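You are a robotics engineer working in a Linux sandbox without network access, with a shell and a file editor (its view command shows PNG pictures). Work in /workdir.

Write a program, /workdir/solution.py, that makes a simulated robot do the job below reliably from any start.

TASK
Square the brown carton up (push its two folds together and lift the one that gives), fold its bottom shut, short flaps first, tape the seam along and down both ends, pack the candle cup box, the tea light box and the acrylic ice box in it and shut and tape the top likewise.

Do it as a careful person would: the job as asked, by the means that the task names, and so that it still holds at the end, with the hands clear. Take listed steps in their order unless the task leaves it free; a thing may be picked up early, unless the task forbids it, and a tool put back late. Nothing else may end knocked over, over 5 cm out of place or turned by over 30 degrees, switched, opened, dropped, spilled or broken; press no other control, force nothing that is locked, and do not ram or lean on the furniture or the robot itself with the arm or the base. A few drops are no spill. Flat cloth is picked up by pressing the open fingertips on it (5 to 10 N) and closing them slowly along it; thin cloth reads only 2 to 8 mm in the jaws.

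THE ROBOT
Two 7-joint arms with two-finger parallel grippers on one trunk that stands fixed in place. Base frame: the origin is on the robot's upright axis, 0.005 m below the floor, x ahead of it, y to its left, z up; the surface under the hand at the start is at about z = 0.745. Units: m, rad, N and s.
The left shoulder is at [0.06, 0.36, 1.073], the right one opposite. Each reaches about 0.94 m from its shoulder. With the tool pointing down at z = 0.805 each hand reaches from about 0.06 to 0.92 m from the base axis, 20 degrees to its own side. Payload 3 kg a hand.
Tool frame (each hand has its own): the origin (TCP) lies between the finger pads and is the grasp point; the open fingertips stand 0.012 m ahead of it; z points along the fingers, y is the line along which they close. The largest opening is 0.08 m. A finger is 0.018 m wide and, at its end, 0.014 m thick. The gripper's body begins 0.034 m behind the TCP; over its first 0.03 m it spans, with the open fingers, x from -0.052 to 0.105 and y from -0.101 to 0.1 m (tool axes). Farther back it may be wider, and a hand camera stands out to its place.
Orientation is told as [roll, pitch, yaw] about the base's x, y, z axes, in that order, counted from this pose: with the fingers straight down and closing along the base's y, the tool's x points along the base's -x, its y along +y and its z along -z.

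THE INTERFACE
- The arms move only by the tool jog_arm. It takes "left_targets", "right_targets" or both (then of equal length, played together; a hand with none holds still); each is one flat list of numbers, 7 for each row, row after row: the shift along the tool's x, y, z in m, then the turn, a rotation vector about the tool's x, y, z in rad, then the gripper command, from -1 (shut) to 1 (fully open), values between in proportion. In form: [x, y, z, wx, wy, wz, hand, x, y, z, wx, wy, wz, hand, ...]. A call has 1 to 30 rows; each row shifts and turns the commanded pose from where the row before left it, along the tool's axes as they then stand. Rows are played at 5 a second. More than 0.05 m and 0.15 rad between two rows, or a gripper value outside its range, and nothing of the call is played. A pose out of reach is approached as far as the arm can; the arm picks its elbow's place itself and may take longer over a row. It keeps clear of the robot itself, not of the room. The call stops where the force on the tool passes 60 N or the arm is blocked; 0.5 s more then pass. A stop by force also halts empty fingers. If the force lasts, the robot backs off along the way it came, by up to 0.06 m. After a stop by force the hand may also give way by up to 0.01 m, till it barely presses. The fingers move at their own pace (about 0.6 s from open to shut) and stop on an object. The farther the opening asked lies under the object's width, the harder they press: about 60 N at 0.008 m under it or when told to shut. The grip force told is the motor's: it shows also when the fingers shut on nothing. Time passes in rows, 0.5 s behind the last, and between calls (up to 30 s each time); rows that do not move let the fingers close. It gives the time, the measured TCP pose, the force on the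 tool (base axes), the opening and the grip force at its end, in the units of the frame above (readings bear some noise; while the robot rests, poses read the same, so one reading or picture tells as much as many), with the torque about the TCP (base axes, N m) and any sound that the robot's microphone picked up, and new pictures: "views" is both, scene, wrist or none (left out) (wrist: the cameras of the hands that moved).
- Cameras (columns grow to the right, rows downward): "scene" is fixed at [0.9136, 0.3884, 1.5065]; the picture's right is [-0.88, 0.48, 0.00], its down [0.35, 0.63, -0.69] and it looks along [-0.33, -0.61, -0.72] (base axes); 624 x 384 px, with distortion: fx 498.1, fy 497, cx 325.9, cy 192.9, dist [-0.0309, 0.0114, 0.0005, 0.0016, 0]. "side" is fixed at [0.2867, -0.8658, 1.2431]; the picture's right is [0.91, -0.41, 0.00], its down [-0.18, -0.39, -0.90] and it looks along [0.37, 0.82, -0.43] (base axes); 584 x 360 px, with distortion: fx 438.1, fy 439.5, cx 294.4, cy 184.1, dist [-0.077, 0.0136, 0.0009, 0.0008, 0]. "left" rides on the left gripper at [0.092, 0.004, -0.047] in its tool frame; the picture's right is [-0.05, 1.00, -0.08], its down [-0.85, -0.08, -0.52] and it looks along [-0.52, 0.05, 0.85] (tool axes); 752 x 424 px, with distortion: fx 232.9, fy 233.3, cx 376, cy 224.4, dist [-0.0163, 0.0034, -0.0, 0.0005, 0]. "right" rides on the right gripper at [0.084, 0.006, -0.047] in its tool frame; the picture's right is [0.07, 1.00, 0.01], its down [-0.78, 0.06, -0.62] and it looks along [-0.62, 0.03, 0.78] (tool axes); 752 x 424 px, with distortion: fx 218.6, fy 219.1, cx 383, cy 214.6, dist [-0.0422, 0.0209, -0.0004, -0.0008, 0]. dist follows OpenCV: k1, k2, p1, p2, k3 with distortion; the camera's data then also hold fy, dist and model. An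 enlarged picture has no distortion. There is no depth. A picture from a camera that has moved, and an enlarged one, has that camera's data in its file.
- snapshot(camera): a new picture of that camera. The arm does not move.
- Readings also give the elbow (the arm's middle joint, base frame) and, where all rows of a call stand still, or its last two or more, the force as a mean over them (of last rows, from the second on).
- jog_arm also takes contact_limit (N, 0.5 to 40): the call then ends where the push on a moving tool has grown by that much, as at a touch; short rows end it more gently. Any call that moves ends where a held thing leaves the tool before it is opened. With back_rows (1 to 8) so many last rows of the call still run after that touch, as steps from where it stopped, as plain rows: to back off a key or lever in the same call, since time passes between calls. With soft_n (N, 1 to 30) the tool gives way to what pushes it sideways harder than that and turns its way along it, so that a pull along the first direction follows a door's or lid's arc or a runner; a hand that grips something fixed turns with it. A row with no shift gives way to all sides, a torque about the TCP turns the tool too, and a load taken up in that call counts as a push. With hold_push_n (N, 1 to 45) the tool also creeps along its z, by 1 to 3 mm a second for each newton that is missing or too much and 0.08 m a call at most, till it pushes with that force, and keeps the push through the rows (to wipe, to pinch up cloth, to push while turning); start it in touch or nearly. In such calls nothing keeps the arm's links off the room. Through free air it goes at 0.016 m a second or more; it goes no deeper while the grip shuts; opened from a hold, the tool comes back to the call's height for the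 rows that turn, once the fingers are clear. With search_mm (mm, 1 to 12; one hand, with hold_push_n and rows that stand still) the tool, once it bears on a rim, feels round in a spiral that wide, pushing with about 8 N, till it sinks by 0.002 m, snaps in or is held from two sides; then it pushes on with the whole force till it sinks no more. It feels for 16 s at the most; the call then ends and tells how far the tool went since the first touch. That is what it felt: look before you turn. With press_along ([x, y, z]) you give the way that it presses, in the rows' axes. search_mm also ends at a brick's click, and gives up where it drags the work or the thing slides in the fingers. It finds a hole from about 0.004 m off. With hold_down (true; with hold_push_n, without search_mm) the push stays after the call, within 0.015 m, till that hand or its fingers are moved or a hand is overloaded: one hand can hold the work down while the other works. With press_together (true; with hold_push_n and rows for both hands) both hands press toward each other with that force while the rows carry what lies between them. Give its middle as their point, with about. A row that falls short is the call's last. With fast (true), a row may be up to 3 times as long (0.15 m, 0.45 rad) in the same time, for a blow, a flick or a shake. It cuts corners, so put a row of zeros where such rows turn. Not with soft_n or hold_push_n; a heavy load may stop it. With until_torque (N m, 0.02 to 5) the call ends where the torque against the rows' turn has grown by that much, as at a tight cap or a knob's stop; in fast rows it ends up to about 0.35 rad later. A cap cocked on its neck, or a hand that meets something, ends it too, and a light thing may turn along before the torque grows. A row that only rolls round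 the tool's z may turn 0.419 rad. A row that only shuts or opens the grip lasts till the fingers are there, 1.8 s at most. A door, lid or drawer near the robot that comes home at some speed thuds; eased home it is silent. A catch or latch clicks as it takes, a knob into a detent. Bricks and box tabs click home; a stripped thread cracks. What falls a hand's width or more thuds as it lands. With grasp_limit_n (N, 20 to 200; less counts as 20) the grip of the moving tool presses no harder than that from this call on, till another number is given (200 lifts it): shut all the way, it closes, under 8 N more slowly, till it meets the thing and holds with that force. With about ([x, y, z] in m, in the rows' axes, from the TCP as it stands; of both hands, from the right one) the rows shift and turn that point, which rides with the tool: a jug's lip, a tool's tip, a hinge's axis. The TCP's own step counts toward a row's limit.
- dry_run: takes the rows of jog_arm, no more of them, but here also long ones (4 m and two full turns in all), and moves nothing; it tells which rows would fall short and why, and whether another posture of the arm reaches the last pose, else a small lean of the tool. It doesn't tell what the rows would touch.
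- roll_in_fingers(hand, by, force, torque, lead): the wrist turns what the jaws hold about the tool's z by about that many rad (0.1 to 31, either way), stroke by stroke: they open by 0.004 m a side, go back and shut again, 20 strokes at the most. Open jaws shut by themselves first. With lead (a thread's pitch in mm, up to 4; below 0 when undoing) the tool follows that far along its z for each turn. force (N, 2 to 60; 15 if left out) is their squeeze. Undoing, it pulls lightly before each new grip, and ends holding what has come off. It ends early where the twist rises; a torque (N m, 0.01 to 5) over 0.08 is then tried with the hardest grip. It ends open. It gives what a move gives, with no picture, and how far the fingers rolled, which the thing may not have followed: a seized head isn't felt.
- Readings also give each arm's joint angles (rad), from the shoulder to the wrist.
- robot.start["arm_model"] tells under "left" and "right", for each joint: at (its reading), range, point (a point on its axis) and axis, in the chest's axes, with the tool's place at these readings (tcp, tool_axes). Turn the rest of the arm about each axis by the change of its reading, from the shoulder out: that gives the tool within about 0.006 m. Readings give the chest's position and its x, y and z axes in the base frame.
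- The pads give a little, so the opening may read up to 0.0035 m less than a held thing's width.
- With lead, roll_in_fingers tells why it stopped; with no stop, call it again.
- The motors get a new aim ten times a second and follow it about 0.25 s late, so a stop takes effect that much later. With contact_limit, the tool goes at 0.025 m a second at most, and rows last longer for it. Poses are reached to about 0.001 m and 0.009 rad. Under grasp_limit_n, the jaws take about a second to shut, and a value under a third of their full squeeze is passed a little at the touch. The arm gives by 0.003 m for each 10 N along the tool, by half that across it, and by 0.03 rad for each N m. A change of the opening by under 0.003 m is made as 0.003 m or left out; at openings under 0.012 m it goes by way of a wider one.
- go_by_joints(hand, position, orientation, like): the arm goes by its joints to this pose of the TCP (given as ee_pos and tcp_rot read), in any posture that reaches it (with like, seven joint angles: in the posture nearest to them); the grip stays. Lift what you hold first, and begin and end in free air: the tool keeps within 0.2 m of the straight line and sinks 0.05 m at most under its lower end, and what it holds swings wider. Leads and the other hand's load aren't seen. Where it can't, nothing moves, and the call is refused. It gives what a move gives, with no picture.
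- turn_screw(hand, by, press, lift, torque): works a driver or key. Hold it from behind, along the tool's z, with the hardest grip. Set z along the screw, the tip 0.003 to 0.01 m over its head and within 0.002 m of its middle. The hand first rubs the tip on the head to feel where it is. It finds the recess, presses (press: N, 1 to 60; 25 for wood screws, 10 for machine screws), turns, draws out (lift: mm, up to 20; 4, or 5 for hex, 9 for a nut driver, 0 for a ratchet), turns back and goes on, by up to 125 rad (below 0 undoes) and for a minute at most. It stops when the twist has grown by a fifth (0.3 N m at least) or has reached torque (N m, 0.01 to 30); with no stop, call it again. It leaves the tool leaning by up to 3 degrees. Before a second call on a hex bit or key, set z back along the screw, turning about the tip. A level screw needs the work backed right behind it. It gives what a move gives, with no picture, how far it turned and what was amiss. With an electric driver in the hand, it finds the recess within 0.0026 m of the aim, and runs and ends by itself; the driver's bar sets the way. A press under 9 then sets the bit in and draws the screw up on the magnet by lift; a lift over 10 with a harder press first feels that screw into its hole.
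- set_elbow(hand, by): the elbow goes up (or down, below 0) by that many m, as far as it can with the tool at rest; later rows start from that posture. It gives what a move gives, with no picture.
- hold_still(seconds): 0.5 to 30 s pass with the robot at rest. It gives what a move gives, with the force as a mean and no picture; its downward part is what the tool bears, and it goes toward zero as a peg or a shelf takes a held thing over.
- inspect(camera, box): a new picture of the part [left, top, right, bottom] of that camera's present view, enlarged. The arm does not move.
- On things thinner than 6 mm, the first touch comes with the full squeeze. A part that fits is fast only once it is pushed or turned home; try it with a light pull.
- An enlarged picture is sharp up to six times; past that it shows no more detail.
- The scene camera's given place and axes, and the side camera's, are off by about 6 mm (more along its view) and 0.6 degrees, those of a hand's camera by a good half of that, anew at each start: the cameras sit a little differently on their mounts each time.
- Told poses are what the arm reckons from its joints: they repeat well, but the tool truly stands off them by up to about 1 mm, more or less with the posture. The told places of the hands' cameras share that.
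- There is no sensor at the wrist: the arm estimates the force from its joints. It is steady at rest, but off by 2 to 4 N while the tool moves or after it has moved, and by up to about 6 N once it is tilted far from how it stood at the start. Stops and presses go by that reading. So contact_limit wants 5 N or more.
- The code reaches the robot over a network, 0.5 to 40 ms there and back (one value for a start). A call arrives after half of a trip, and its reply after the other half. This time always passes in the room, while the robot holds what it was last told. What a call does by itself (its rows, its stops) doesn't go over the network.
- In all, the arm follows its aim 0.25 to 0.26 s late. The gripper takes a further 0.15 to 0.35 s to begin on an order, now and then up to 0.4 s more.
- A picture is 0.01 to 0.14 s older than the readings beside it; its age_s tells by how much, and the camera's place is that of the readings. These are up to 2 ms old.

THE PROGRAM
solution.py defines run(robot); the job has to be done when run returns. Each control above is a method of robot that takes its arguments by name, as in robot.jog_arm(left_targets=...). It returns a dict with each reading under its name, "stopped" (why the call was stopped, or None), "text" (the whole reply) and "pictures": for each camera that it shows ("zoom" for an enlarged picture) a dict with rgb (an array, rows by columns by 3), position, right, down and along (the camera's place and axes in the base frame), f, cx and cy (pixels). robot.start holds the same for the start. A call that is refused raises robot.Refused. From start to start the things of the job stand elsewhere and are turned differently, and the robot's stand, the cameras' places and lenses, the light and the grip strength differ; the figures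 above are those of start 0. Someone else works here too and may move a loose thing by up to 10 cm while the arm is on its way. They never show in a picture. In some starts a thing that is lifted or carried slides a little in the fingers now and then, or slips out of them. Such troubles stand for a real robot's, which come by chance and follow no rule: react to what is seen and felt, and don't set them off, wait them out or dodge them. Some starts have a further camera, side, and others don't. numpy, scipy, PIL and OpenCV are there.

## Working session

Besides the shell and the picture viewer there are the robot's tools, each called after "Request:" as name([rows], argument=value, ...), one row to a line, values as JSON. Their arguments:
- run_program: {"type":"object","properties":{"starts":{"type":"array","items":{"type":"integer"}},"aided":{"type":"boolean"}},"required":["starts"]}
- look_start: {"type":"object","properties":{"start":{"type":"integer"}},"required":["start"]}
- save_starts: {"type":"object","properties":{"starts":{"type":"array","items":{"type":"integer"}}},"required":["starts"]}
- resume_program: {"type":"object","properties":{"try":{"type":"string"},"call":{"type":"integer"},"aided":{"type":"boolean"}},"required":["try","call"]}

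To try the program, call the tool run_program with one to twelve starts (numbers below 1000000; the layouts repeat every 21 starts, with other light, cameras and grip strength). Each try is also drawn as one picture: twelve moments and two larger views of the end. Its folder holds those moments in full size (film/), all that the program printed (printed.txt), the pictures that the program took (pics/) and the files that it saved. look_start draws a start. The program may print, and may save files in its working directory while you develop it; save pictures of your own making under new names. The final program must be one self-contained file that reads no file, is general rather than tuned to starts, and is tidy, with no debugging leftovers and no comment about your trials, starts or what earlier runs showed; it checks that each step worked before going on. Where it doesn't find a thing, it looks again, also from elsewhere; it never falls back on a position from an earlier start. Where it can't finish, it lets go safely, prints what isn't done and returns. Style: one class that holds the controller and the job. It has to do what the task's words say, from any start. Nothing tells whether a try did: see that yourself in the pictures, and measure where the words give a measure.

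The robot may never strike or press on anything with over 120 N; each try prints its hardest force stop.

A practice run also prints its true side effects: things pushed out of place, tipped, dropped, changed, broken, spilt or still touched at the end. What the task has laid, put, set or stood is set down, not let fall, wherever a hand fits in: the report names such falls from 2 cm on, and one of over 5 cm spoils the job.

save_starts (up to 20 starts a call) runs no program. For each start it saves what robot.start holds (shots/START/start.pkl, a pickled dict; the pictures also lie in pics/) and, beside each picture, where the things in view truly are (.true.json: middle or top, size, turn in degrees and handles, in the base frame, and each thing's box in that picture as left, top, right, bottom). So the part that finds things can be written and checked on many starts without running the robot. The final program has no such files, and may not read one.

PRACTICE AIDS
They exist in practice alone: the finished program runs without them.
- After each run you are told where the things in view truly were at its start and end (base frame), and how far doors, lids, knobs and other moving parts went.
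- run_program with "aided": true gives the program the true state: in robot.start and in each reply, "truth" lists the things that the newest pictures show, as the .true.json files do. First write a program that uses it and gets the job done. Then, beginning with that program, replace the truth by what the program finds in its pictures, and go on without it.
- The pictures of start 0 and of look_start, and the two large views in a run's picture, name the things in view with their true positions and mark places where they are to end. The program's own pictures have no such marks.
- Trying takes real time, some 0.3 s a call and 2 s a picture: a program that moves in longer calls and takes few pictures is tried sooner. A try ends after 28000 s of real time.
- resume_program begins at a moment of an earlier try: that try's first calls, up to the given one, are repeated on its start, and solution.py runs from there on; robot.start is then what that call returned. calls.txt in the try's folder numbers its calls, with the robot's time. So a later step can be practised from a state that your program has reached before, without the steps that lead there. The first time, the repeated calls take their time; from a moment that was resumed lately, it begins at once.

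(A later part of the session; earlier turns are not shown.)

```bash
cd /workdir && ls . dev runs && cat dev/lib.py
```

```text
.:
__pycache__
dev
mont.py
pics
runs
shots
show.py
solution.py
start0
tmp

dev:
e1.py
e2.py
e3.py
e4.py
e5.py
e6.py
e7.py
e8.py
e9.py
ikt.py
kin.py
lay.py
lib.py
mk.sh
vt.py

runs:
003_start0
004_start0
005_start0
006_start0
007_start0
008_start0
009_start0
010_start0
011_start0
012_start0
013_start0
014_start0
015_start0
016_start0
017_start0
018_start0
019_start0
020_start0
021_start0
022_start0
023_start0
024_start0
025_start0
import numpy as np, cv2, time, pickle
from scipy.spatial.transform import Rotation as Rot, Slerp
np.set_printoptions(precision=4, suppress=True, linewidth=200)
DOWN = np.diag([-1.0, 1.0, -1.0])
def unit(v):
    v=np.asarray(v,float); return v/np.linalg.norm(v)
def Rz(a): return Rot.from_euler('z',a).as_matrix()
def Rax(ax,a): return Rot.from_rotvec(unit(ax)*a).as_matrix()
def frame(z,x=None,y=None):
    z=unit(z)
    if x is not None:
        x=np.asarray(x,float); x=unit(x-z*(x@z)); y=np.cross(z,x)
    else:
        y=np.asarray(y,float); y=unit(y-z*(y@z)); x=np.cross(y,z)
    return np.column_stack([x,y,z])
def to_rpy(R): return Rot.from_matrix(R@DOWN.T).as_euler('xyz')
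def from_rpy(r): return Rot.from_euler('xyz',r).as_matrix()@DOWN
class Bot:
    def __init__(s,robot):
        s.r=robot; s.last=robot.start; s.truth={}
        s.cmd={}; s.grip={}; s.quiet=False; s.short=False
        s.take(robot.start)
        for h in('left','right'):
            s.sync(h); s.grip[h]=1.0 if s.last[h+'_finger_gap']>0.075 else (-1.0 if s.last[h+'_finger_force']>5 else s.last[h+'_finger_gap']/0.04-1)
    def take(s,o):
        if 'left_ee_pos' in o: s.last=o
        t=o.get('truth')
        if t:
            if isinstance(t,dict): t=t.get('things',[])
            for x in t: s.truth[x['name']]=x
        return o
    def pose(s,h): return np.array(s.last[h+'_ee_pos']),from_rpy(s.last[h+'_tcp_rot'])
    def sync(s,h): s.cmd[h]=s.pose(h)
    def F(s,h): return np.array(s.last[h+'_ft_force'])
    def show(s,tag=''):
        o=s.last
        print(tag,'t=%.1f'%o['time'],'stopped',o.get('stopped'))
        for h in('left','right'):
            print('   ',h[0],np.array(o[h+'_ee_pos']),np.array(o[h+'_tcp_rot']),'F',np.array(o[h+'_ft_force']),'M',np.array(o[h+'_moment']),'gap',o[h+'_finger_gap'],o[h+'_finger_force'],'q',np.round(o[h+'_joint angles'],2))
    def play(s,paths,**kw):
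        """paths: hand -> list of (p,R,grip), equal length"""
        n=len(next(iter(paths.values())))
        for i in range(0,n,30):
            args={}
            for h,P in paths.items():
                p,R=s.cmd[h]; rows=[]
                for (q,S,g) in P[i:i+30]:
                    rows+= list(R.T@(q-p))+list(Rot.from_matrix(R.T@S).as_rotvec())+[g]
                    p,R=q,S
                args[h+'_targets']=[float(x) for x in rows]
                s.cmd[h]=(p,R); s.grip[h]=g
            k=dict(kw)
            if i+30<n: k.pop('views',None)
            o=s.take(s.r.jog_arm(**args,**k))
            s.short='out of reach' in o['text']
            if o['stopped'] or s.short:
                for h in paths: s.sync(h)
                if s.short: print('SHORT',[l[:200] for l in o['text'].split('\n') if 'out of reach' in l])
                elif not s.quiet: print('STOP',o['stopped'][:90])
                return o
            odd=[l[:200] for l in o['text'].split('\n') if not l.startswith(('time','left_','right_','chest','left joints allow','right joints allow','stops so far'))]
            if odd: print('NOTE',odd)
            for h in paths:
                e=np.linalg.norm(s.pose(h)[0]-s.cmd[h][0])
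                if e>0.02: print('OFF',h,e); s.sync(h)
        return o
    def move(s,left=None,right=None,step=0.04,turn=0.14,n=None,**kw):
        T={h:t for h,t in(('left',left),('right',right)) if t is not None}
        N=1; full={}
        for h,t in T.items():
            p0,R0=s.cmd[h]
            t=list(t)+[None]*(3-len(t))
            p=p0 if t[0] is None else np.array(t[0],float); R=R0 if t[1] is None else t[1]; g=s.grip[h] if t[2] is None else t[2]
            full[h]=(p,R,g)
            N=max(N,int(np.ceil(np.linalg.norm(p-p0)/step)),int(np.ceil(Rot.from_matrix(R0.T@R).magnitude()/turn)))
        N=max(N,n or 1); paths={}
        for h,(p,R,g) in full.items():
            p0,R0=s.cmd[h]; w=Rot.from_matrix(R0.T@R).as_rotvec()
            paths[h]=[(p0+(p-p0)*k/N,R0@Rot.from_rotvec(w*k/N).as_matrix(),g) for k in range(1,N+1)]
        return s.play(paths,**kw)
    def snap(s,c): return s.take(s.r.snapshot(camera=c))['pictures'][c]
def project(pic,P):
    P=np.atleast_2d(np.asarray(P,float))-pic['position']
    z=P@pic['along']; x=P@pic['right']/z; y=P@pic['down']/z
    d=pic.get('dist')
    if d is not None:
        r2=x*x+y*y; k=1+d[0]*r2+d[1]*r2*r2
        x,y=x*k+2*d[2]*x*y+d[3]*(r2+2*x*x), y*k+d[2]*(r2+2*y*y)+2*d[3]*x*y
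    return np.stack([pic['cx']+pic['f']*x,pic['cy']+pic.get('fy',pic['f'])*y],-1)
def zoom_at(b,cam,P,rad):
    pic=b.last_pic[cam]
def cam_in_tool(b,h):
    pic=b.r.start['pictures'].get(h) if b.r.start.get('pictures') else None
    if pic is None:
        pic=b.snap(h); p,R=b.pose(h)
    else:
        p=np.array(b.r.start[h+'_ee_pos']); R=from_rpy(b.r.start[h+'_tcp_rot'])
    return R.T@(pic['position']-p), R.T@np.column_stack([pic['right'],pic['down'],pic['along']])
def look_pose(b,h,pos,along,down):
    t,C=cam_in_tool(b,h)
    W=frame(along,y=down); R=W@C.T
    return np.array(pos)-R@t,R
def zoom(b,cam,P,rad):
    pic=b.snap(cam); uv=project(pic,P)[0]; d=np.linalg.norm(np.array(P)-pic['position']); r=rad/d*pic['f']
    H,W=pic['rgb'].shape[:2]
    box=[int(max(0,uv[0]-r*W/H)),int(max(0,uv[1]-r)),int(min(W,uv[0]+r*W/H)),int(min(H,uv[1]+r))]
    return b.r.inspect(camera=cam,box=box)['pictures']['zoom']
UP=np.array([0,0,1.0])
def angles(b,cam='scene',tag=''):
    b.truth={k:v for k,v in b.truth.items() if 'carton' not in k}
    for c in cam.split(): b.snap(c)
    t=b.truth
    s=' '.join('%s=%.0f'%(''.join(w[:2] if i==0 else w[0] for i,w in enumerate(k.split()[2:])),v['now']) for k,v in sorted(t.items()) if 'now' in v and (abs(v['now'])>0.7 or 'wall' in k) and k not in('brown carton back wall',) and not (k=='brown carton right wall' and 'brown carton left wall' in t))
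    c=t.get('brown carton',{})
    print('##',tag,s,c.get('centre'),c.get('yaw'),c.get('tilt'))
def carton_frame(b):
    t=b.truth; c=np.array(t['brown carton']['centre']); a=np.radians(t['brown carton']['yaw'])
    ex=np.array([np.cos(a),np.sin(a),0]); c[2]=t['brown carton']['foot_top_z'][0]
    return c,ex,np.cross(UP,ex)
def lean(out,t,cam_out=True):
    """tool pointing down, its top leaning toward out by t"""
    z=-(np.cos(t)*UP+np.sin(t)*out)
    return frame(z,x=(out*np.cos(t)-UP*np.sin(t))*(1 if cam_out else -1))
def tcp_for(R,world,local): return np.array(world)-R@np.array(local)
ROLLER=np.array([-0.1785,-0.030,0.0])
def gun_R(d,toward,phi):
    """d: roller axis (tool z), toward: direction to the surface"""
    d=unit(d); m=np.cross(d,toward)*1.0
    u=np.cos(phi)*toward+np.sin(phi)*m
    return frame(d,x=-u)
def pick_gun(b,g,yaw):
    u=np.array([np.cos(yaw),np.sin(yaw),0]); n=np.cross(UP,u)
    R=Rz(yaw)@DOWN; p=g-0.037*u-0.0205*n+UP*0.001
    b.move(right=(p+UP*0.1,R,0.5)); b.move(right=(p,),step=0.02)
    b.move(right=(None,None,-1.0),n=2); b.show('gripped')
    b.move(right=(p+UP*0.15,),step=0.02); b.show('lifted')
    return p,R
r_=np.radians
A_,B_=0.19,0.135
def model(th,fl):
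    """centres in carton frame (s along front wall, t to the top, n inward); fl: flap angles"""
    w=np.array([np.cos(th),0,np.sin(th)]); S=np.array([1.,0,0]); T=np.array([0,1.,0]); N=np.array([0,0,1.]); m=np.array([np.sin(th),0,-np.cos(th)])
    o=N*0.00175; W={'front':(o,N,0.0503),'back':(o+w*B_,-N,0.0503),'left':(o-S*A_/2+w*B_/2,m,0.046),'right':(o+S*A_/2+w*B_/2,-m,0.046)}
    out={}
    for k,(c,i,h) in W.items():
        out['brown carton' if k=='front' else 'brown carton %s wall'%k]=c-i*0.00175
        for e,sg in(('top',1),('bottom',-1)):
            n='brown carton %s %s flap'%(k,e); a=r_(fl.get(n,0))
            out[n]=c+T*sg*(h+0.0342*np.cos(a))+i*(0.0342*np.sin(a)-0.00175)
    return out
def true_pose(b,cams='scene side left right'):
    b.truth={k:v for k,v in b.truth.items() if 'carton' not in k}
    for c in cams.split():
        try: b.snap(c)
        except Exception: pass
    t=b.truth; fl={k:v['now'] for k,v in t.items() if 'flap' in k}
    th=[t[k]['now'] for k in('brown carton left wall','brown carton right wall') if k in t]+[180-t[k]['now'] for k in('brown carton back wall',) if k in t]
    th=r_(th[0]); M=model(th,fl); K=[k for k in M if k in t]
    X=np.array([M[k] for k in K]); Y=np.array([t[k]['centre'] for k in K])
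    R=Rot.align_vectors(Y-Y.mean(0),X-X.mean(0))[0].as_matrix(); o=Y.mean(0)-R@X.mean(0)
    mid=o+R@(np.array([np.cos(th),0,np.sin(th)])*B_/2+[0,0,0.00175])
    print('   th %.1f'%np.degrees(th),' '.join('%s%s=%.0f'%(k.split()[2][0],k.split()[3][0],v) for k,v in sorted(fl.items(),key=lambda a:a[0].split()[3]+a[0]) if abs(v)>0.7),'mid',np.round(mid,3),'yaw %.0f'%np.degrees(np.arctan2(R[1,0],R[0,0])),'T',np.round(R[:,1],2),'err %.3f'%np.abs(X@R.T+o-Y).max())
    return mid,R,th,fl
def push_pose(mid,out,half,hz,ang,r,lam,g=0.3,side=0.0):
    """pose whose fingertip touches the flap, folded by ang, at r from its hinge"""
    R=lean(out,r_(lam)); a=r_(ang); d=UP*np.cos(a)-out*np.sin(a); n=out*np.cos(a)+UP*np.sin(a)
    pts=[R@np.array(p) for p in([0.0065,0,0.012],[-0.0065,0,0.012],[0.009,0,0.0095],[-0.009,0,0.0095])]
    p=min(pts,key=lambda p:p@n)
    return (mid+out*half+UP*hz+d*r+n*0.0035-p+np.cross(UP,out)*side,R,g)
```

```bash
cd /workdir && cat dev/e5.py && echo ------- && cat dev/e6.py && echo ------- && cat dev/e7.py && echo ------ && cat dev/e8.py && echo ----- && cat dev/e9.py
```

```text
A_,B_=0.19,0.135
def run(robot):
    b=Bot(robot)
    tip=np.array([-0.009,0,0.0095]); r=np.radians
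    angles(b)
    c,ex,ey=carton_frame(b); c[2]=0.745
    def edge(l): return 0.0155*np.sin(r(l))+0.0025*np.cos(r(l))+0.0004
    A=c-ex*0.095+UP*0.0035; H=c+ex*0.095+UP*0.0035
    def go(th,rad,ll,lr,step=0.008):
        t=r(th); RR=lean(ex,r(lr))
        w=ex*np.cos(t)+UP*np.sin(t)
        l=None
        if ll:
            hl=edge(ll); RL=lean(-ex,r(ll))
            pl=A+UP*(hl-0.0035)+ex*((hl-0.0035)/np.tan(t)-0.0035/np.sin(t))
            l=(tcp_for(RL,pl,tip),RL,0.0)
        pr=H+w*(B_-rad)+UP*0.003-ex*0.002
        b.move(left=l,right=(tcp_for(RR,pr,tip),RR,0.0),step=step,turn=0.05)
        b.move(right=(None,),n=3)
        FL,FR=b.F('left'),b.F('right')
        angles(b,tag='%d L %.1f %.1f R %.1f %.1f'%(th,FL@ex,FL[2],FR@ex,FR[2]))
    go(60,0,25,30); go(72,0,31,30); go(83,0.001,31,30)
    b.move(left=(b.cmd['left'][0]-ex*0.03+UP*0.02,)); angles(b); b.move(left=(b.cmd['left'][0]-ex*0.1+UP*0.2,lean(-ex,0)))
    for th in(92,104,116,128,140,150): go(th,0.001,0,25)
    b.take(robot.hold_still(seconds=2))
    for th in(140,128,116,104,92): go(th,-0.012,0,25)
    b.move(right=(b.cmd['right'][0]+UP*0.04,),step=0.01); angles(b)
-------
def run(robot):
    b=Bot(robot)
    b.move(left=([0.45,0.3,1.05],DOWN,1.0),right=(b.cmd['right'][0]+UP*0.1,Rz(r_(66))@DOWN,1.0))
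    mid,C,th,fl=true_pose(b,'scene side'); S,T,N=C.T
    w=S*np.cos(th)+N*np.sin(th)
    hinge=mid+w*B_/2-T*0.0503
    be=r_(45); z=T*np.cos(be)-N*np.sin(be); R=frame(z,x=S); p=hinge-z*0.056
    b.move(right=(p-z*0.06+UP*0.05,R,1.0)); b.move(right=(p-T*0.04-UP*0.012,)); b.move(right=(p-UP*0.012,),step=0.02); b.move(right=(p,),step=0.02)
    b.move(right=(None,None,-1.0),n=2); b.show('pinched'); true_pose(b,'scene side')
    R2=Rax(S,r_(-60))@R
    b.move(right=(np.array([p[0],p[1],0.745+0.25]),R2),step=0.02); b.show('up'); true_pose(b,'scene side')
    b.move(right=(np.array([p[0],p[1],0.745+0.225]),Rax(S,r_(-50))@R),step=0.01); b.show('down'); true_pose(b,'scene side')
    b.move(right=(None,None,-0.3),n=2); b.move(right=(b.cmd['right'][0]+UP*0.06,),step=0.02); true_pose(b,'scene side')
-------
def run(robot):
    b=Bot(robot)
    b.move(right=(b.cmd['right'][0]+UP*0.03+[0,-0.08,0],))
    mid,C,th0,fl=true_pose(b,'scene side')
    S0=unit([C[0,0],C[1,0],0])
    def hands(mid,S,th,lam,up=0.0,g=None):
        N=np.cross(S,-UP); w=S*np.cos(th)+N*np.sin(th); m=S*np.sin(th)-N*np.cos(th); out={}
        for h,sg in(('left',-1),('right',1)):
            d=UP*np.cos(lam)+sg*m*np.sin(lam)
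            out[h]=(mid+sg*S*A_/2+sg*m*0.00175+UP*(0.046+up)+d*0.05,frame(-d,x=-w),g)
        return out
    lam=r_(10)
    b.move(**hands(mid,S0,th0,lam,0.06,0.0)); b.move(**hands(mid,S0,th0,lam),step=0.02)
    b.move(**hands(mid,S0,th0,lam,0,-1.0),n=2); b.show('pinched'); true_pose(b,'scene side')
    lam=r_(25); b.move(**hands(mid,S0,th0,lam,0.05),step=0.02)
    mid=np.array([0.5,-0.1,mid[2]]); S=unit([0,-1,0]); b.move(**hands(mid,S,th0,lam,0.05),step=0.02)
    last=np.degrees(th0)
    def to(t):
        nonlocal last
        n=int(abs(t-last)/5)+1; P=[hands(mid,S,r_(a),lam,0.05,-1.0) for a in np.linspace(last,t,n+1)[1:]]; P+=P[-1:]*3; last=t
        o=b.play({h:[p[h] for p in P] for h in('left','right')})
        print(t,'L',b.F('left'),np.array(o['left_moment']),'R',b.F('right'),np.array(o['right_moment']),o['left_finger_gap'],o['right_finger_gap']); true_pose(b,'scene side')
        return not(o['stopped'] or b.short)
    for t in(40,90,115,135,155,168):
        if not to(t): return
    to(90); lam=r_(12)
    b.move(**hands(mid,S,r_(90),lam,0.002),step=0.01); b.move(**hands(mid,S,r_(90),lam,0.002,0.0),n=2); true_pose(b,'scene side')
    b.move(**hands(mid,S,r_(90),r_(20),0.08,0.0)); true_pose(b,'scene side')
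------
def run(robot):
    b=Bot(robot)
    mid,C,th0,fl=true_pose(b,'scene side')
    S=unit([C[0,0],C[1,0],0]); N=np.cross(S,-UP)
    tipo=np.array([0.0065,0,0.012]); tipi=np.array([-0.009,0,0.0095])
    def push(out,half,hz,ang,r,lam,g=0.3):
        """pose whose fingertip touches the flap, folded by ang, at r from its hinge"""
        R=lean(out,r_(lam)); a=r_(ang); d=UP*np.cos(a)-out*np.sin(a); n=out*np.cos(a)+UP*np.sin(a)
        pts=[R@np.array(p) for p in([0.0065,0,0.012],[-0.0065,0,0.012],[0.009,0,0.0095],[-0.009,0,0.0095])]
        c=R@np.array([0,0,0.012]); k=min((p-c)@n for p in pts)
        return (mid+out*half+UP*hz+d*r+n*(0.0035-k)-c,R,g)
    def both(*a): return dict(left=push(-S,A_/2,0.046,*a),right=push(S,A_/2,0.046,*a))
    P=both(-35,0.05,35)
    b.move(**{h:(v[0]+UP*0.06,v[1],v[2]) for h,v in P.items()}); b.move(**P)
    for a in[(0,0.05,40),(30,0.04,50),(60,0.024,57),(90,0.02,57),(105,0.019,57),(122,0.018,55)]:
        b.move(**both(*a),step=0.008); b.move(left=(None,),n=3); print(a,b.F('left'),b.F('right')); true_pose(b,'scene side')
    b.move(**both(90,0.02,57),step=0.004);b.move(**both(60,0.02,57),step=0.004); true_pose(b,'scene side')
    b.move(left=(b.cmd['left'][0]+UP*0.1-S*0.05,),right=(b.cmd['right'][0]+UP*0.1+S*0.05,)); true_pose(b,'scene side')
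-----
def run(robot):
    b=Bot(robot)
    mid,C,th0,fl=true_pose(b,'scene side')
    S=unit([C[0,0],C[1,0],0]); N=np.cross(S,-UP)
    zoom(b,'scene',mid+UP*0.07,0.11); zoom(b,'side',mid+UP*0.07,0.11)
    def both(*a): return dict(left=push_pose(mid,N,B_/2,0.0503,*a),right=push_pose(mid,-N,B_/2,0.0503,*a))
    P=both(-25,0.055,20)
    b.move(left=(mid+N*0.1-S*0.15+UP*0.22,P['left'][1]),right=(mid-N*0.1+S*0.15+UP*0.22,P['right'][1]))
    b.move(**{h:(v[0]+UP*0.06,v[1],v[2]) for h,v in P.items()}); b.move(**P); b.show()
    for a in[(0,0.055,22),(12,0.055,25),(25,0.05,28),(45,0.045,30),(70,0.04,30),(90,0.035,30)]:
        o=b.move(**both(*a),step=0.008); b.move(left=(None,),n=3); print(a,b.F('left'),b.F('right')); true_pose(b,'scene side')
        if o['stopped'] or abs(b.F('left')[0])>12: break
    zoom(b,'side',mid+UP*0.07,0.11)
    b.move(left=(b.cmd['left'][0]+UP*0.1+N*0.05,),right=(b.cmd['right'][0]+UP*0.1-N*0.05,),step=0.01); true_pose(b,'scene side')
```

```bash
cd /workdir && cat dev/kin.py dev/ikt.py dev/vt.py && cat dev/e3.py && cat shots/0/pics/*scene.true.json | head -c 5000
```

```text
import numpy as np
from scipy.spatial.transform import Rotation as Rot
class Arm:
    def __init__(s,start,h):
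        m=start['arm_model'][h]
        s.q0=np.array(m['at']); s.ax=np.array(m['axis']); s.ax/=np.linalg.norm(s.ax,axis=1)[:,None]
        C=np.array(start['chest axes']).T; o=np.array(start['chest position'])
        s.ax=s.ax@C.T; s.pt=np.array(m['point'])@C.T+o; s.tcp=C@np.array(m['tcp'])+o
        s.R=Rot.from_matrix(C@np.array(m['tool_axes']).T).as_matrix(); s.lo,s.hi=np.array(m['range']).T
    def fk(s,q):
        R=np.eye(3); t=np.zeros(3); A=[];P=[]
        S=Rot.from_rotvec(s.ax*(np.asarray(q)-s.q0)[:,None]).as_matrix()
        for i in range(7):
            A.append(R@s.ax[i]); P.append(R@s.pt[i]+t)
            t=t+R@(s.pt[i]-S[i]@s.pt[i]); R=R@S[i]
        return R@s.tcp+t,R@s.R,np.array(A),np.array(P)
    def ik(s,p,R,q,it=60,null=0.1):
        q=np.array(q,float); mid=(s.lo+s.hi)/2; half=(s.hi-s.lo)/2
        for k in range(it):
            pp,RR,A,P=s.fk(q)
            e=np.r_[p-pp,0.3*Rot.from_matrix(R@RR.T).as_rotvec()]
            J=np.vstack([np.cross(A,pp-P).T,0.3*A.T])
            Ji=J.T@np.linalg.inv(J@J.T+1e-4*np.eye(6))
            u=(q-mid)/half
            g=-null*u**5*(k<it-8)
            dq=Ji@e+(np.eye(7)-Ji@J)@g
            dq*=min(1,0.3/(np.abs(dq).max()+1e-9))
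            q=np.clip(q+dq,s.lo,s.hi)
            if np.abs(dq).max()<2e-4: break
        pp,RR,_,_=s.fk(q)
        return q,np.linalg.norm(p-pp)+0.3*Rot.from_matrix(R@RR.T).magnitude()
    def margin(s,q): return np.minimum(q-s.lo,s.hi-q).min()
    def best(s,p,R,n=12,seed=0):
        rng=np.random.default_rng(seed); out=[]
        for i in range(n):
            q,e=s.ik(p,R,s.q0+(rng.normal(size=7)*0.8 if i else 0))
            if e<1e-3: out.append((s.margin(q),q))
        return sorted(out,key=lambda a:-a[0])
import sys,pickle; sys.path.insert(0,'dev')
from lib import *; from kin import *
s=pickle.load(open('shots/0/start.pkl','rb'))
ARM={'left':Arm(s,'left'),'right':Arm(s,'right')}
def track(h,poses,q=None,verbose=True):
    A=ARM[h]; q=A.q0 if q is None else q; p0,R0,_,_=A.fk(q); worst=9; Q=[]
    for p,R in poses:
        w=Rot.from_matrix(R0.T@R).as_rotvec(); n=int(max(np.linalg.norm(p-p0)/0.04,np.linalg.norm(w)/0.15))+1
        for k in range(1,n+1):
            q,e=A.ik(p0+(p-p0)*k/n,R0@Rot.from_rotvec(w*k/n).as_matrix(),q,it=14)
            worst=min(worst,A.margin(q) if e<2e-3 else -e)
        p0,R0=p,R; Q.append(q)
    return worst,Q
import json,cv2,numpy as np
np.set_printoptions(precision=4,suppress=True,linewidth=200)
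def load(f):
    f=f.replace('.png','').replace('.json','')
    p=json.load(open(f+'.json'))
    for k in('position','right','down','along','dist'):
        if k in p: p[k]=np.array(p[k],float)
    p['rgb']=cv2.imread(f+'.png')[:,:,::-1].copy(); return p
def rays(p,uv):
    uv=np.atleast_2d(np.array(uv,float))
    K=np.array([[p['f'],0,p['cx']],[0,p.get('fy',p['f']),p['cy']],[0,0,1]])
    xy=cv2.undistortPoints(uv[:,None],K,p.get('dist',np.zeros(5)))[:,0]
    d=p['along']+xy[:,:1]*p['right']+xy[:,1:]*p['down']; return d/np.linalg.norm(d,axis=1)[:,None]
def onz(p,uv,z):
    d=rays(p,uv); return p['position']+d*((z-p['position'][2])/d[:,2])[:,None]
def tri(obs):
    A=np.zeros((3,3)); b=np.zeros(3)
    for p,uv in obs:
        d=rays(p,uv)[0]; M=np.eye(3)-np.outer(d,d); A+=M; b+=M@p['position']
    return np.linalg.solve(A,b)
def project(pic,P):
    P=np.atleast_2d(np.asarray(P,float))-pic['position']
    z=P@pic['along']; x=P@pic['right']/z; y=P@pic['down']/z
    d=pic.get('dist')
    if d is not None:
        r2=x*x+y*y; k=1+d[0]*r2+d[1]*r2*r2
        x,y=x*k+2*d[2]*x*y+d[3]*(r2+2*x*x), y*k+d[2]*(r2+2*y*y)+2*d[3]*x*y
    return np.stack([pic['cx']+pic['f']*x,pic['cy']+pic.get('fy',pic['f'])*y],-1)
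def ortho(p,o,u,v,ru,rv,res):
    U,V=np.meshgrid(np.arange(ru[0],ru[1],res),np.arange(rv[1],rv[0],-res))
    P=np.array(o)+U.reshape(-1,1)*u+V.reshape(-1,1)*v
    uv=project(p,P).reshape(U.shape+(2,)).astype(np.float32)
    return cv2.remap(p['rgb'],uv[...,0],uv[...,1],cv2.INTER_LINEAR)
def grid(im,ru,rv,res,step=0.02):
    im=im.copy()
    for a in np.arange(np.ceil(ru[0]/step)*step,ru[1],step):
        x=int(round((a-ru[0])/res)); im[:,min(x,im.shape[1]-1)]=im[:,min(x,im.shape[1]-1)]//2+np.array([0,60,120],np.uint8); cv2.putText(im,'%d'%round(a*1000),(x+2,12),0,0.4,(0,0,255),1)
    for a in np.arange(np.ceil(rv[0]/step)*step,rv[1],step):
        y=int(round((rv[1]-a)/res)); y=min(y,im.shape[0]-1); im[y]=im[y]//2+np.array([0,60,120],np.uint8); cv2.putText(im,'%d'%round(a*1000),(2,y-2),0,0.4,(0,0,255),1)
    return im
def run(robot):
    b=Bot(robot); b.snap('scene')
    c,ex,ey=carton_frame(b)
    d=-ex; z0=0.7545; o=c-ex*0.0275
    def at(x,h,phi):
        R=gun_R(d,-UP,np.radians(phi)); p=o+ey*x; p[2]=z0+0.012+h; return (p-R@ROLLER,R)
    cam=o-ex*0.22+UP*0.22+ey*0.0
    b.move(right=at(0.0,0.1,-20),left=look_pose(b,'left',cam,o+UP*0.03-cam,-UP)); b.show('turned')
    Z=lambda: zoom(b,'left',o+UP*0.03,0.08)
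    for phi,dep,x0,x1 in((-20,0.004,-0.005,-0.045),(-45,0.008,0.04,-0.04),(38,0.012,0.04,-0.04)):
        b.move(right=at(x0,0.03,phi)); b.move(right=at(x0,0.01,phi)); 
        b.move(right=at(x0,-0.02,phi),step=0.003,contact_limit=6)
        p,R=b.cmd['right']; h=(p+R@ROLLER)[2]-z0-0.012; print('h',h)
        b.move(right=at(x0,h-dep,phi),step=0.003); print(b.F('right'))
        b.move(right=at(x1,h-dep,phi),step=0.005); print(b.F('right'),b.last['right_moment'],b.last['right_finger_gap'])
        Z()
        b.move(right=at(x1-0.01,h+0.03,phi),step=0.005); print(b.F('right')); Z()
{"time_s": 0.0, "things": [{"name": "brown carton", "centre": [0.578, -0.151, 0.747], "size": [0.19, 0.101, 0.004], "yaw": -114.0, "tilt": 0, "foot_top_z": [0.745, 0.748], "box": [321, 265, 378, 272]}, {"name": "candle cup box", "centre": [0.765, 0.006, 0.766], "size": [0.115, 0.052, 0.042], "yaw": -137.0, "tilt": 0, "foot_top_z": [0.745, 0.787], "box": [263, 290, 320, 371]}, {"name": "brown carton inside", "top": [0.537, -0.133, 0.816], "size": [0.178, 0.123], "yaw": -114.0}, {"name": "tea light box", "centre": [0.529, 0.085, 0.764], "size": [0.12, 0.042, 0.038], "yaw": 107.0, "tilt": 0, "foot_top_z": [0.745, 0.783], "box": [402, 272, 478, 342]}, {"name": "acrylic ice box", "centre": [0.431, 0.057, 0.765], "size": [0.075, 0.05, 0.04], "yaw": -87.0, "tilt": 0, "foot_top_z": [0.745, 0.785], "box": [447, 247, 501, 298]}, {"name": "brown carton back top flap", "centre": [0.601, -0.309, 0.755], "handles": [[0.625, -0.319, 0.755]], "moves": "turns", "axis": [0.4, 0.92, 0.0], "pivot": [0.57, -0.295, 0.755], "now": 0.0, "shut_open": [90.0, 0.0], "box": [280, 152, 316, 215]}, {"name": "brown carton right top flap", "centre": [0.587, -0.333, 0.749], "handles": [[0.611, -0.343, 0.749]], "moves": "turns",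 "axis": [-0.4, -0.92, 0.03], "pivot": [0.555, -0.319, 0.749], "now": -0.0, "shut_open": [90.0, 0.0]}, {"name": "brown carton back wall", "centre": [0.523, -0.275, 0.755], "moves": "turns", "axis": [-0.92, 0.4, 0.0], "pivot": [0.485, -0.362, 0.753], "now": 178.0, "shut_open": [90.0, 0.0], "box": [309, 148, 367, 214]}, {"name": "brown carton right wall", "centre": [0.512, -0.3, 0.749], "moves": "turns", "axis": [-0.92, 0.4, 0.0], "pivot": [0.539, -0.238, 0.748], "now": 2.0, "shut_open": [90.0, 0.0]}, {"name": "red tape gun", "centre": [0.661, -0.464, 0.774], "size": [0.307, 0.125, 0.058], "yaw": 61.0, "tilt": 0, "foot_top_z": [0.745, 0.803], "handles": [[0.631, -0.554, 0.774]], "box": [202, 99, 270, 200]}, {"name": "brown carton front top flap", "centre": [0.655, -0.185, 0.747], "handles": [[0.679, -0.196, 0.747]], "moves": "turns", "axis": [-0.4, -0.92, 0.0], "pivot": [0.624, -0.171, 0.747], "now": 0.0, "shut_open": [90.0, 0.0], "box": [283, 213, 322, 273]}, {"name": "brown carton left top flap", "centre": [0.663, -0.158, 0.753], "handles": [[0.687, -0.169, 0.753]], "moves": "turns", "axis": [0.4, 0.92, -0.03], "pivot": [0.631, -0.145, 0.753], "now": 0.0, "shut_open": [90.0, 0.0], "box": [284, 214, 324, 271]}, {"name": "brown carton back bottom flap", "centre": [0.445, -0.241, 0.755], "handles": [[0.409, -0.258, 0.755]], "moves": "turns", "axis": [-0.4, -0.92, 0.0], "pivot": [0.477, -0.254, 0.755], "now": 0.0, "shut_open": [90.0, 0.0], "box": [355, 147, 400, 210]}, {"name": "brown carton left wall", "centre": [0.589, -0.126, 0.753], "moves": "turns", "axis": [-0.92, 0.4, 0.0], "pivot": [0.562, -0.188, 0.754], "now": 2.0, "shut_open": [90.0, 0.0], "box": [318, 210, 375, 271]}, {"name": "brown carton right bottom flap", "centre": [0.438, -0.267, 0.749], "handles": [[0.423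, -0.237, 0.748]], "moves": "turns", "axis": [0.4, 0.92, -0.03], "pivot": [0.47, -0.281, 0.749], "now": -0.0, "shut_open": [90.0, 0.0]}, {"name": "brown carton front bottom flap", "centre": [0.5, -0.117, 0.747], "handles": [[0.488, -0.079, 0.747]], "moves": "turns", "axis": [0.4, 0.92, 0.0], "pivot": [0.531, -0.131, 0.747], "now": 0.0, "shut_open": [90.0, 0.0], "box": [367, 207, 413, 266]}]}
```

View /workdir/start0/pics/000_scene.png

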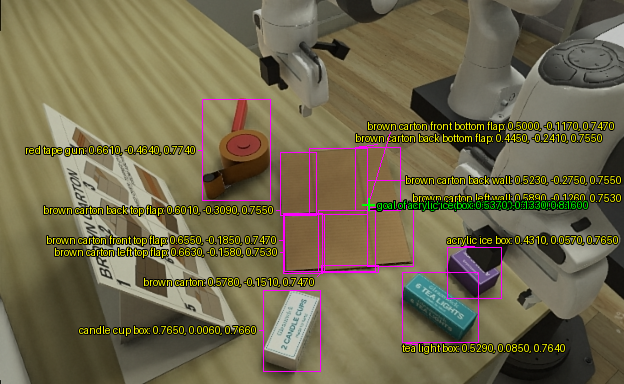

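```bash
cd /workdir && cat dev/lay.py && cat dev/e4.py && python3 dev/lay.py 0 21 ; cat mont.py; ls runs/025_start0 runs/025_start0/pics | head -50; cat runs/024_start0/calls.txt | tail -5
```

```text
import sys,json,glob; sys.path.insert(0,'dev')
from vt import *
res=0.0042; ru=(-0.85,0.6); rv=(0.15,1.3)
def px(P): return tuple(int(round(a)) for a in((-P[1]-(-0.6))/res,(rv[1]-P[0])/res))
ims=[]
for k in range(21):
    T={}
    for f in glob.glob('shots/%d/pics/*.true.json'%k):
        for t in json.load(open(f))['things']: T[t['name']]=t
    z=T['candle cup box']['foot_top_z'][0]
    p=load('shots/%d/pics/000_scene'%k)
    im=ortho(p,[0,0,z],np.array([0,-1,0.]),np.array([1,0,0.]),(-0.6,0.85),rv,res)[:,:,::-1].copy()
    for n,t in T.items():
        if 'size' in t and 'centre' in t and 'flap' not in n and 'wall' not in n:
            a=np.radians(t['yaw']); u=np.array([np.cos(a),np.sin(a)]); v=np.array([-u[1],u[0]]); c=np.array(t['centre'][:2]); L,W=t['size'][:2]
            if n=='brown carton': c=c+u*0.0675; L,W=0.325,0.236; cv2.line(im,px(c),px(c-v*0.118),(0,0,255),2)
            cv2.polylines(im,[np.array([px(c+u*L/2*i+v*W/2*j) for i,j in((1,1),(1,-1),(-1,-1),(-1,1))])],True,(255,255,0),1)
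    for s in(0.36,-0.36): cv2.circle(im,px((0.06,s)),int(0.8/res),(0,255,0),1)
    cv2.drawMarker(im,px((0.55,0)),(255,0,255),0,8)
    cv2.putText(im,str(k),(4,16),0,0.6,(0,0,255),2); ims.append(im)
a,b=int(sys.argv[1]),int(sys.argv[2]); ims=ims[a:b]
while len(ims)%4: ims.append(ims[0]*0)
cv2.imwrite('tmp/a.png',np.vstack([np.hstack(ims[i:i+4]) for i in range(0,len(ims),4)]))
A_,B_=0.19,0.135
def run(robot):
    b=Bot(robot)
    tip=np.array([-0.009,0,0.0095]); r=np.radians
    c,ex,ey=carton_frame(b)
    def edge(l): return 0.0155*np.sin(r(l))+0.0025*np.cos(r(l))+0.0004
    RL=lean(-ex,r(10)); RR=lean(ex,r(20))
    pl=c-ex*0.105+UP*edge(10); pr=c+ex*0.24+UP*0.0082
    b.move(left=(tcp_for(RL,pl+UP*0.03,tip),RL,0.0),right=(tcp_for(RR,pr+UP*0.03,tip),RR,0.0))
    b.move(left=(tcp_for(RL,pl,tip),),right=(tcp_for(RR,pr,tip),),step=0.015)
    A=c-ex*0.095+UP*0.0035; H=c+ex*0.095+UP*0.0035
    def go(th,pre,ll,lr,hl=None,step=0.008):
        hl=hl or edge(ll)
        t=r(th); RL=lean(-ex,r(ll)); RR=lean(ex,r(lr))
        w=ex*np.cos(t)+UP*np.sin(t)
        pl=A+UP*(hl-0.0035)+ex*(pre/2+((hl-0.0035)/np.tan(t)-0.0035/np.sin(t) if th>50 else 0))
        C=H+w*B_; u=unit(C-A)
        pr=C-u*pre/2
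        l=(tcp_for(RL,pl,tip),RL,0.0)
        b.move(left=l,right=(tcp_for(RR,pr,tip),RR,0.0),step=step,turn=0.05)
        b.move(left=l,n=3)
        FL,FR=b.F('left'),b.F('right')
        angles(b,tag='%d L %.1f %.1f R %.1f %.1f'%(th,FL@ex,FL[2],FR@ex,FR[2]))
        return b.truth['brown carton left wall']['now']
    go(2,0,10,20); go(2,0.018,10,20,step=0.003); go(6,0.018,10,20,step=0.003)
    if go(15,0.012,10,20)<5: return
    go(30,0.007,10,20); go(45,0.005,12,25); go(60,0.004,25,35); go(72,0.004,35,45,0.022); go(82,0.004,45,50,0.04); go(90,0.004,52,55,0.055)
    b.snap('side')
    for th in(80,70,60,50,40,30):
        go(th,0.0,52 if th>60 else 25,55 if th>60 else 30,0.055 if th>60 else None)
    b.move(left=(b.cmd['left'][0]-ex*0.03+UP*0.03,),right=(b.cmd['right'][0]+ex*0.05+UP*0.03,)); angles(b)
import sys,cv2,numpy as np,os
# usage: mont.py cols width files...
cols=int(sys.argv[1]); W=int(sys.argv[2]); fs=sys.argv[3:]
ims=[cv2.imread(f) for f in fs]
ims=[cv2.resize(i,(W,int(i.shape[0]*W/i.shape[1])),interpolation=cv2.INTER_AREA if i.shape[1]>W else cv2.INTER_CUBIC) for i in ims]
for i,f in zip(ims,fs): cv2.putText(i,os.path.basename(f)[:-4],(4,14),0,0.5,(0,0,255),1,cv2.LINE_AA)
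rows=[]
for k in range(0,len(ims),cols):
    r=ims[k:k+cols]; H=max(i.shape[0] for i in r)
    r=[np.pad(i,((0,H-i.shape[0]),(0,0),(0,0))) for i in r]
    r=np.hstack(r); rows.append(np.pad(r,((0,0),(0,W*cols-r.shape[1]),(0,0))))
cv2.imwrite('/workdir/tmp/a.png',np.vstack(rows))
runs/025_start0:
calls.txt
film
film.png
pics
printed.txt
solution.py

runs/025_start0/pics:
147_side.json
147_side.png
148_scene.json
148_scene.png
149_side.json
149_side.png
150_scene.json
150_scene.png
151_zoom.json
151_zoom.png
152_side.json
152_side.png
153_zoom.json
153_zoom.png
160_scene.json
160_scene.png
161_side.json
161_side.png
164_scene.json
164_scene.png
165_side.json
165_side.png
166_side.json
166_side.png
167_zoom.json
167_zoom.png
169_scene.json
169_scene.png
170_side.json
170_side.png
121 99.1 s snapshot
122 99.1 s snapshot
123 100.4 s jog_arm
124 100.4 s snapshot
125 100.4 s snapshot
```

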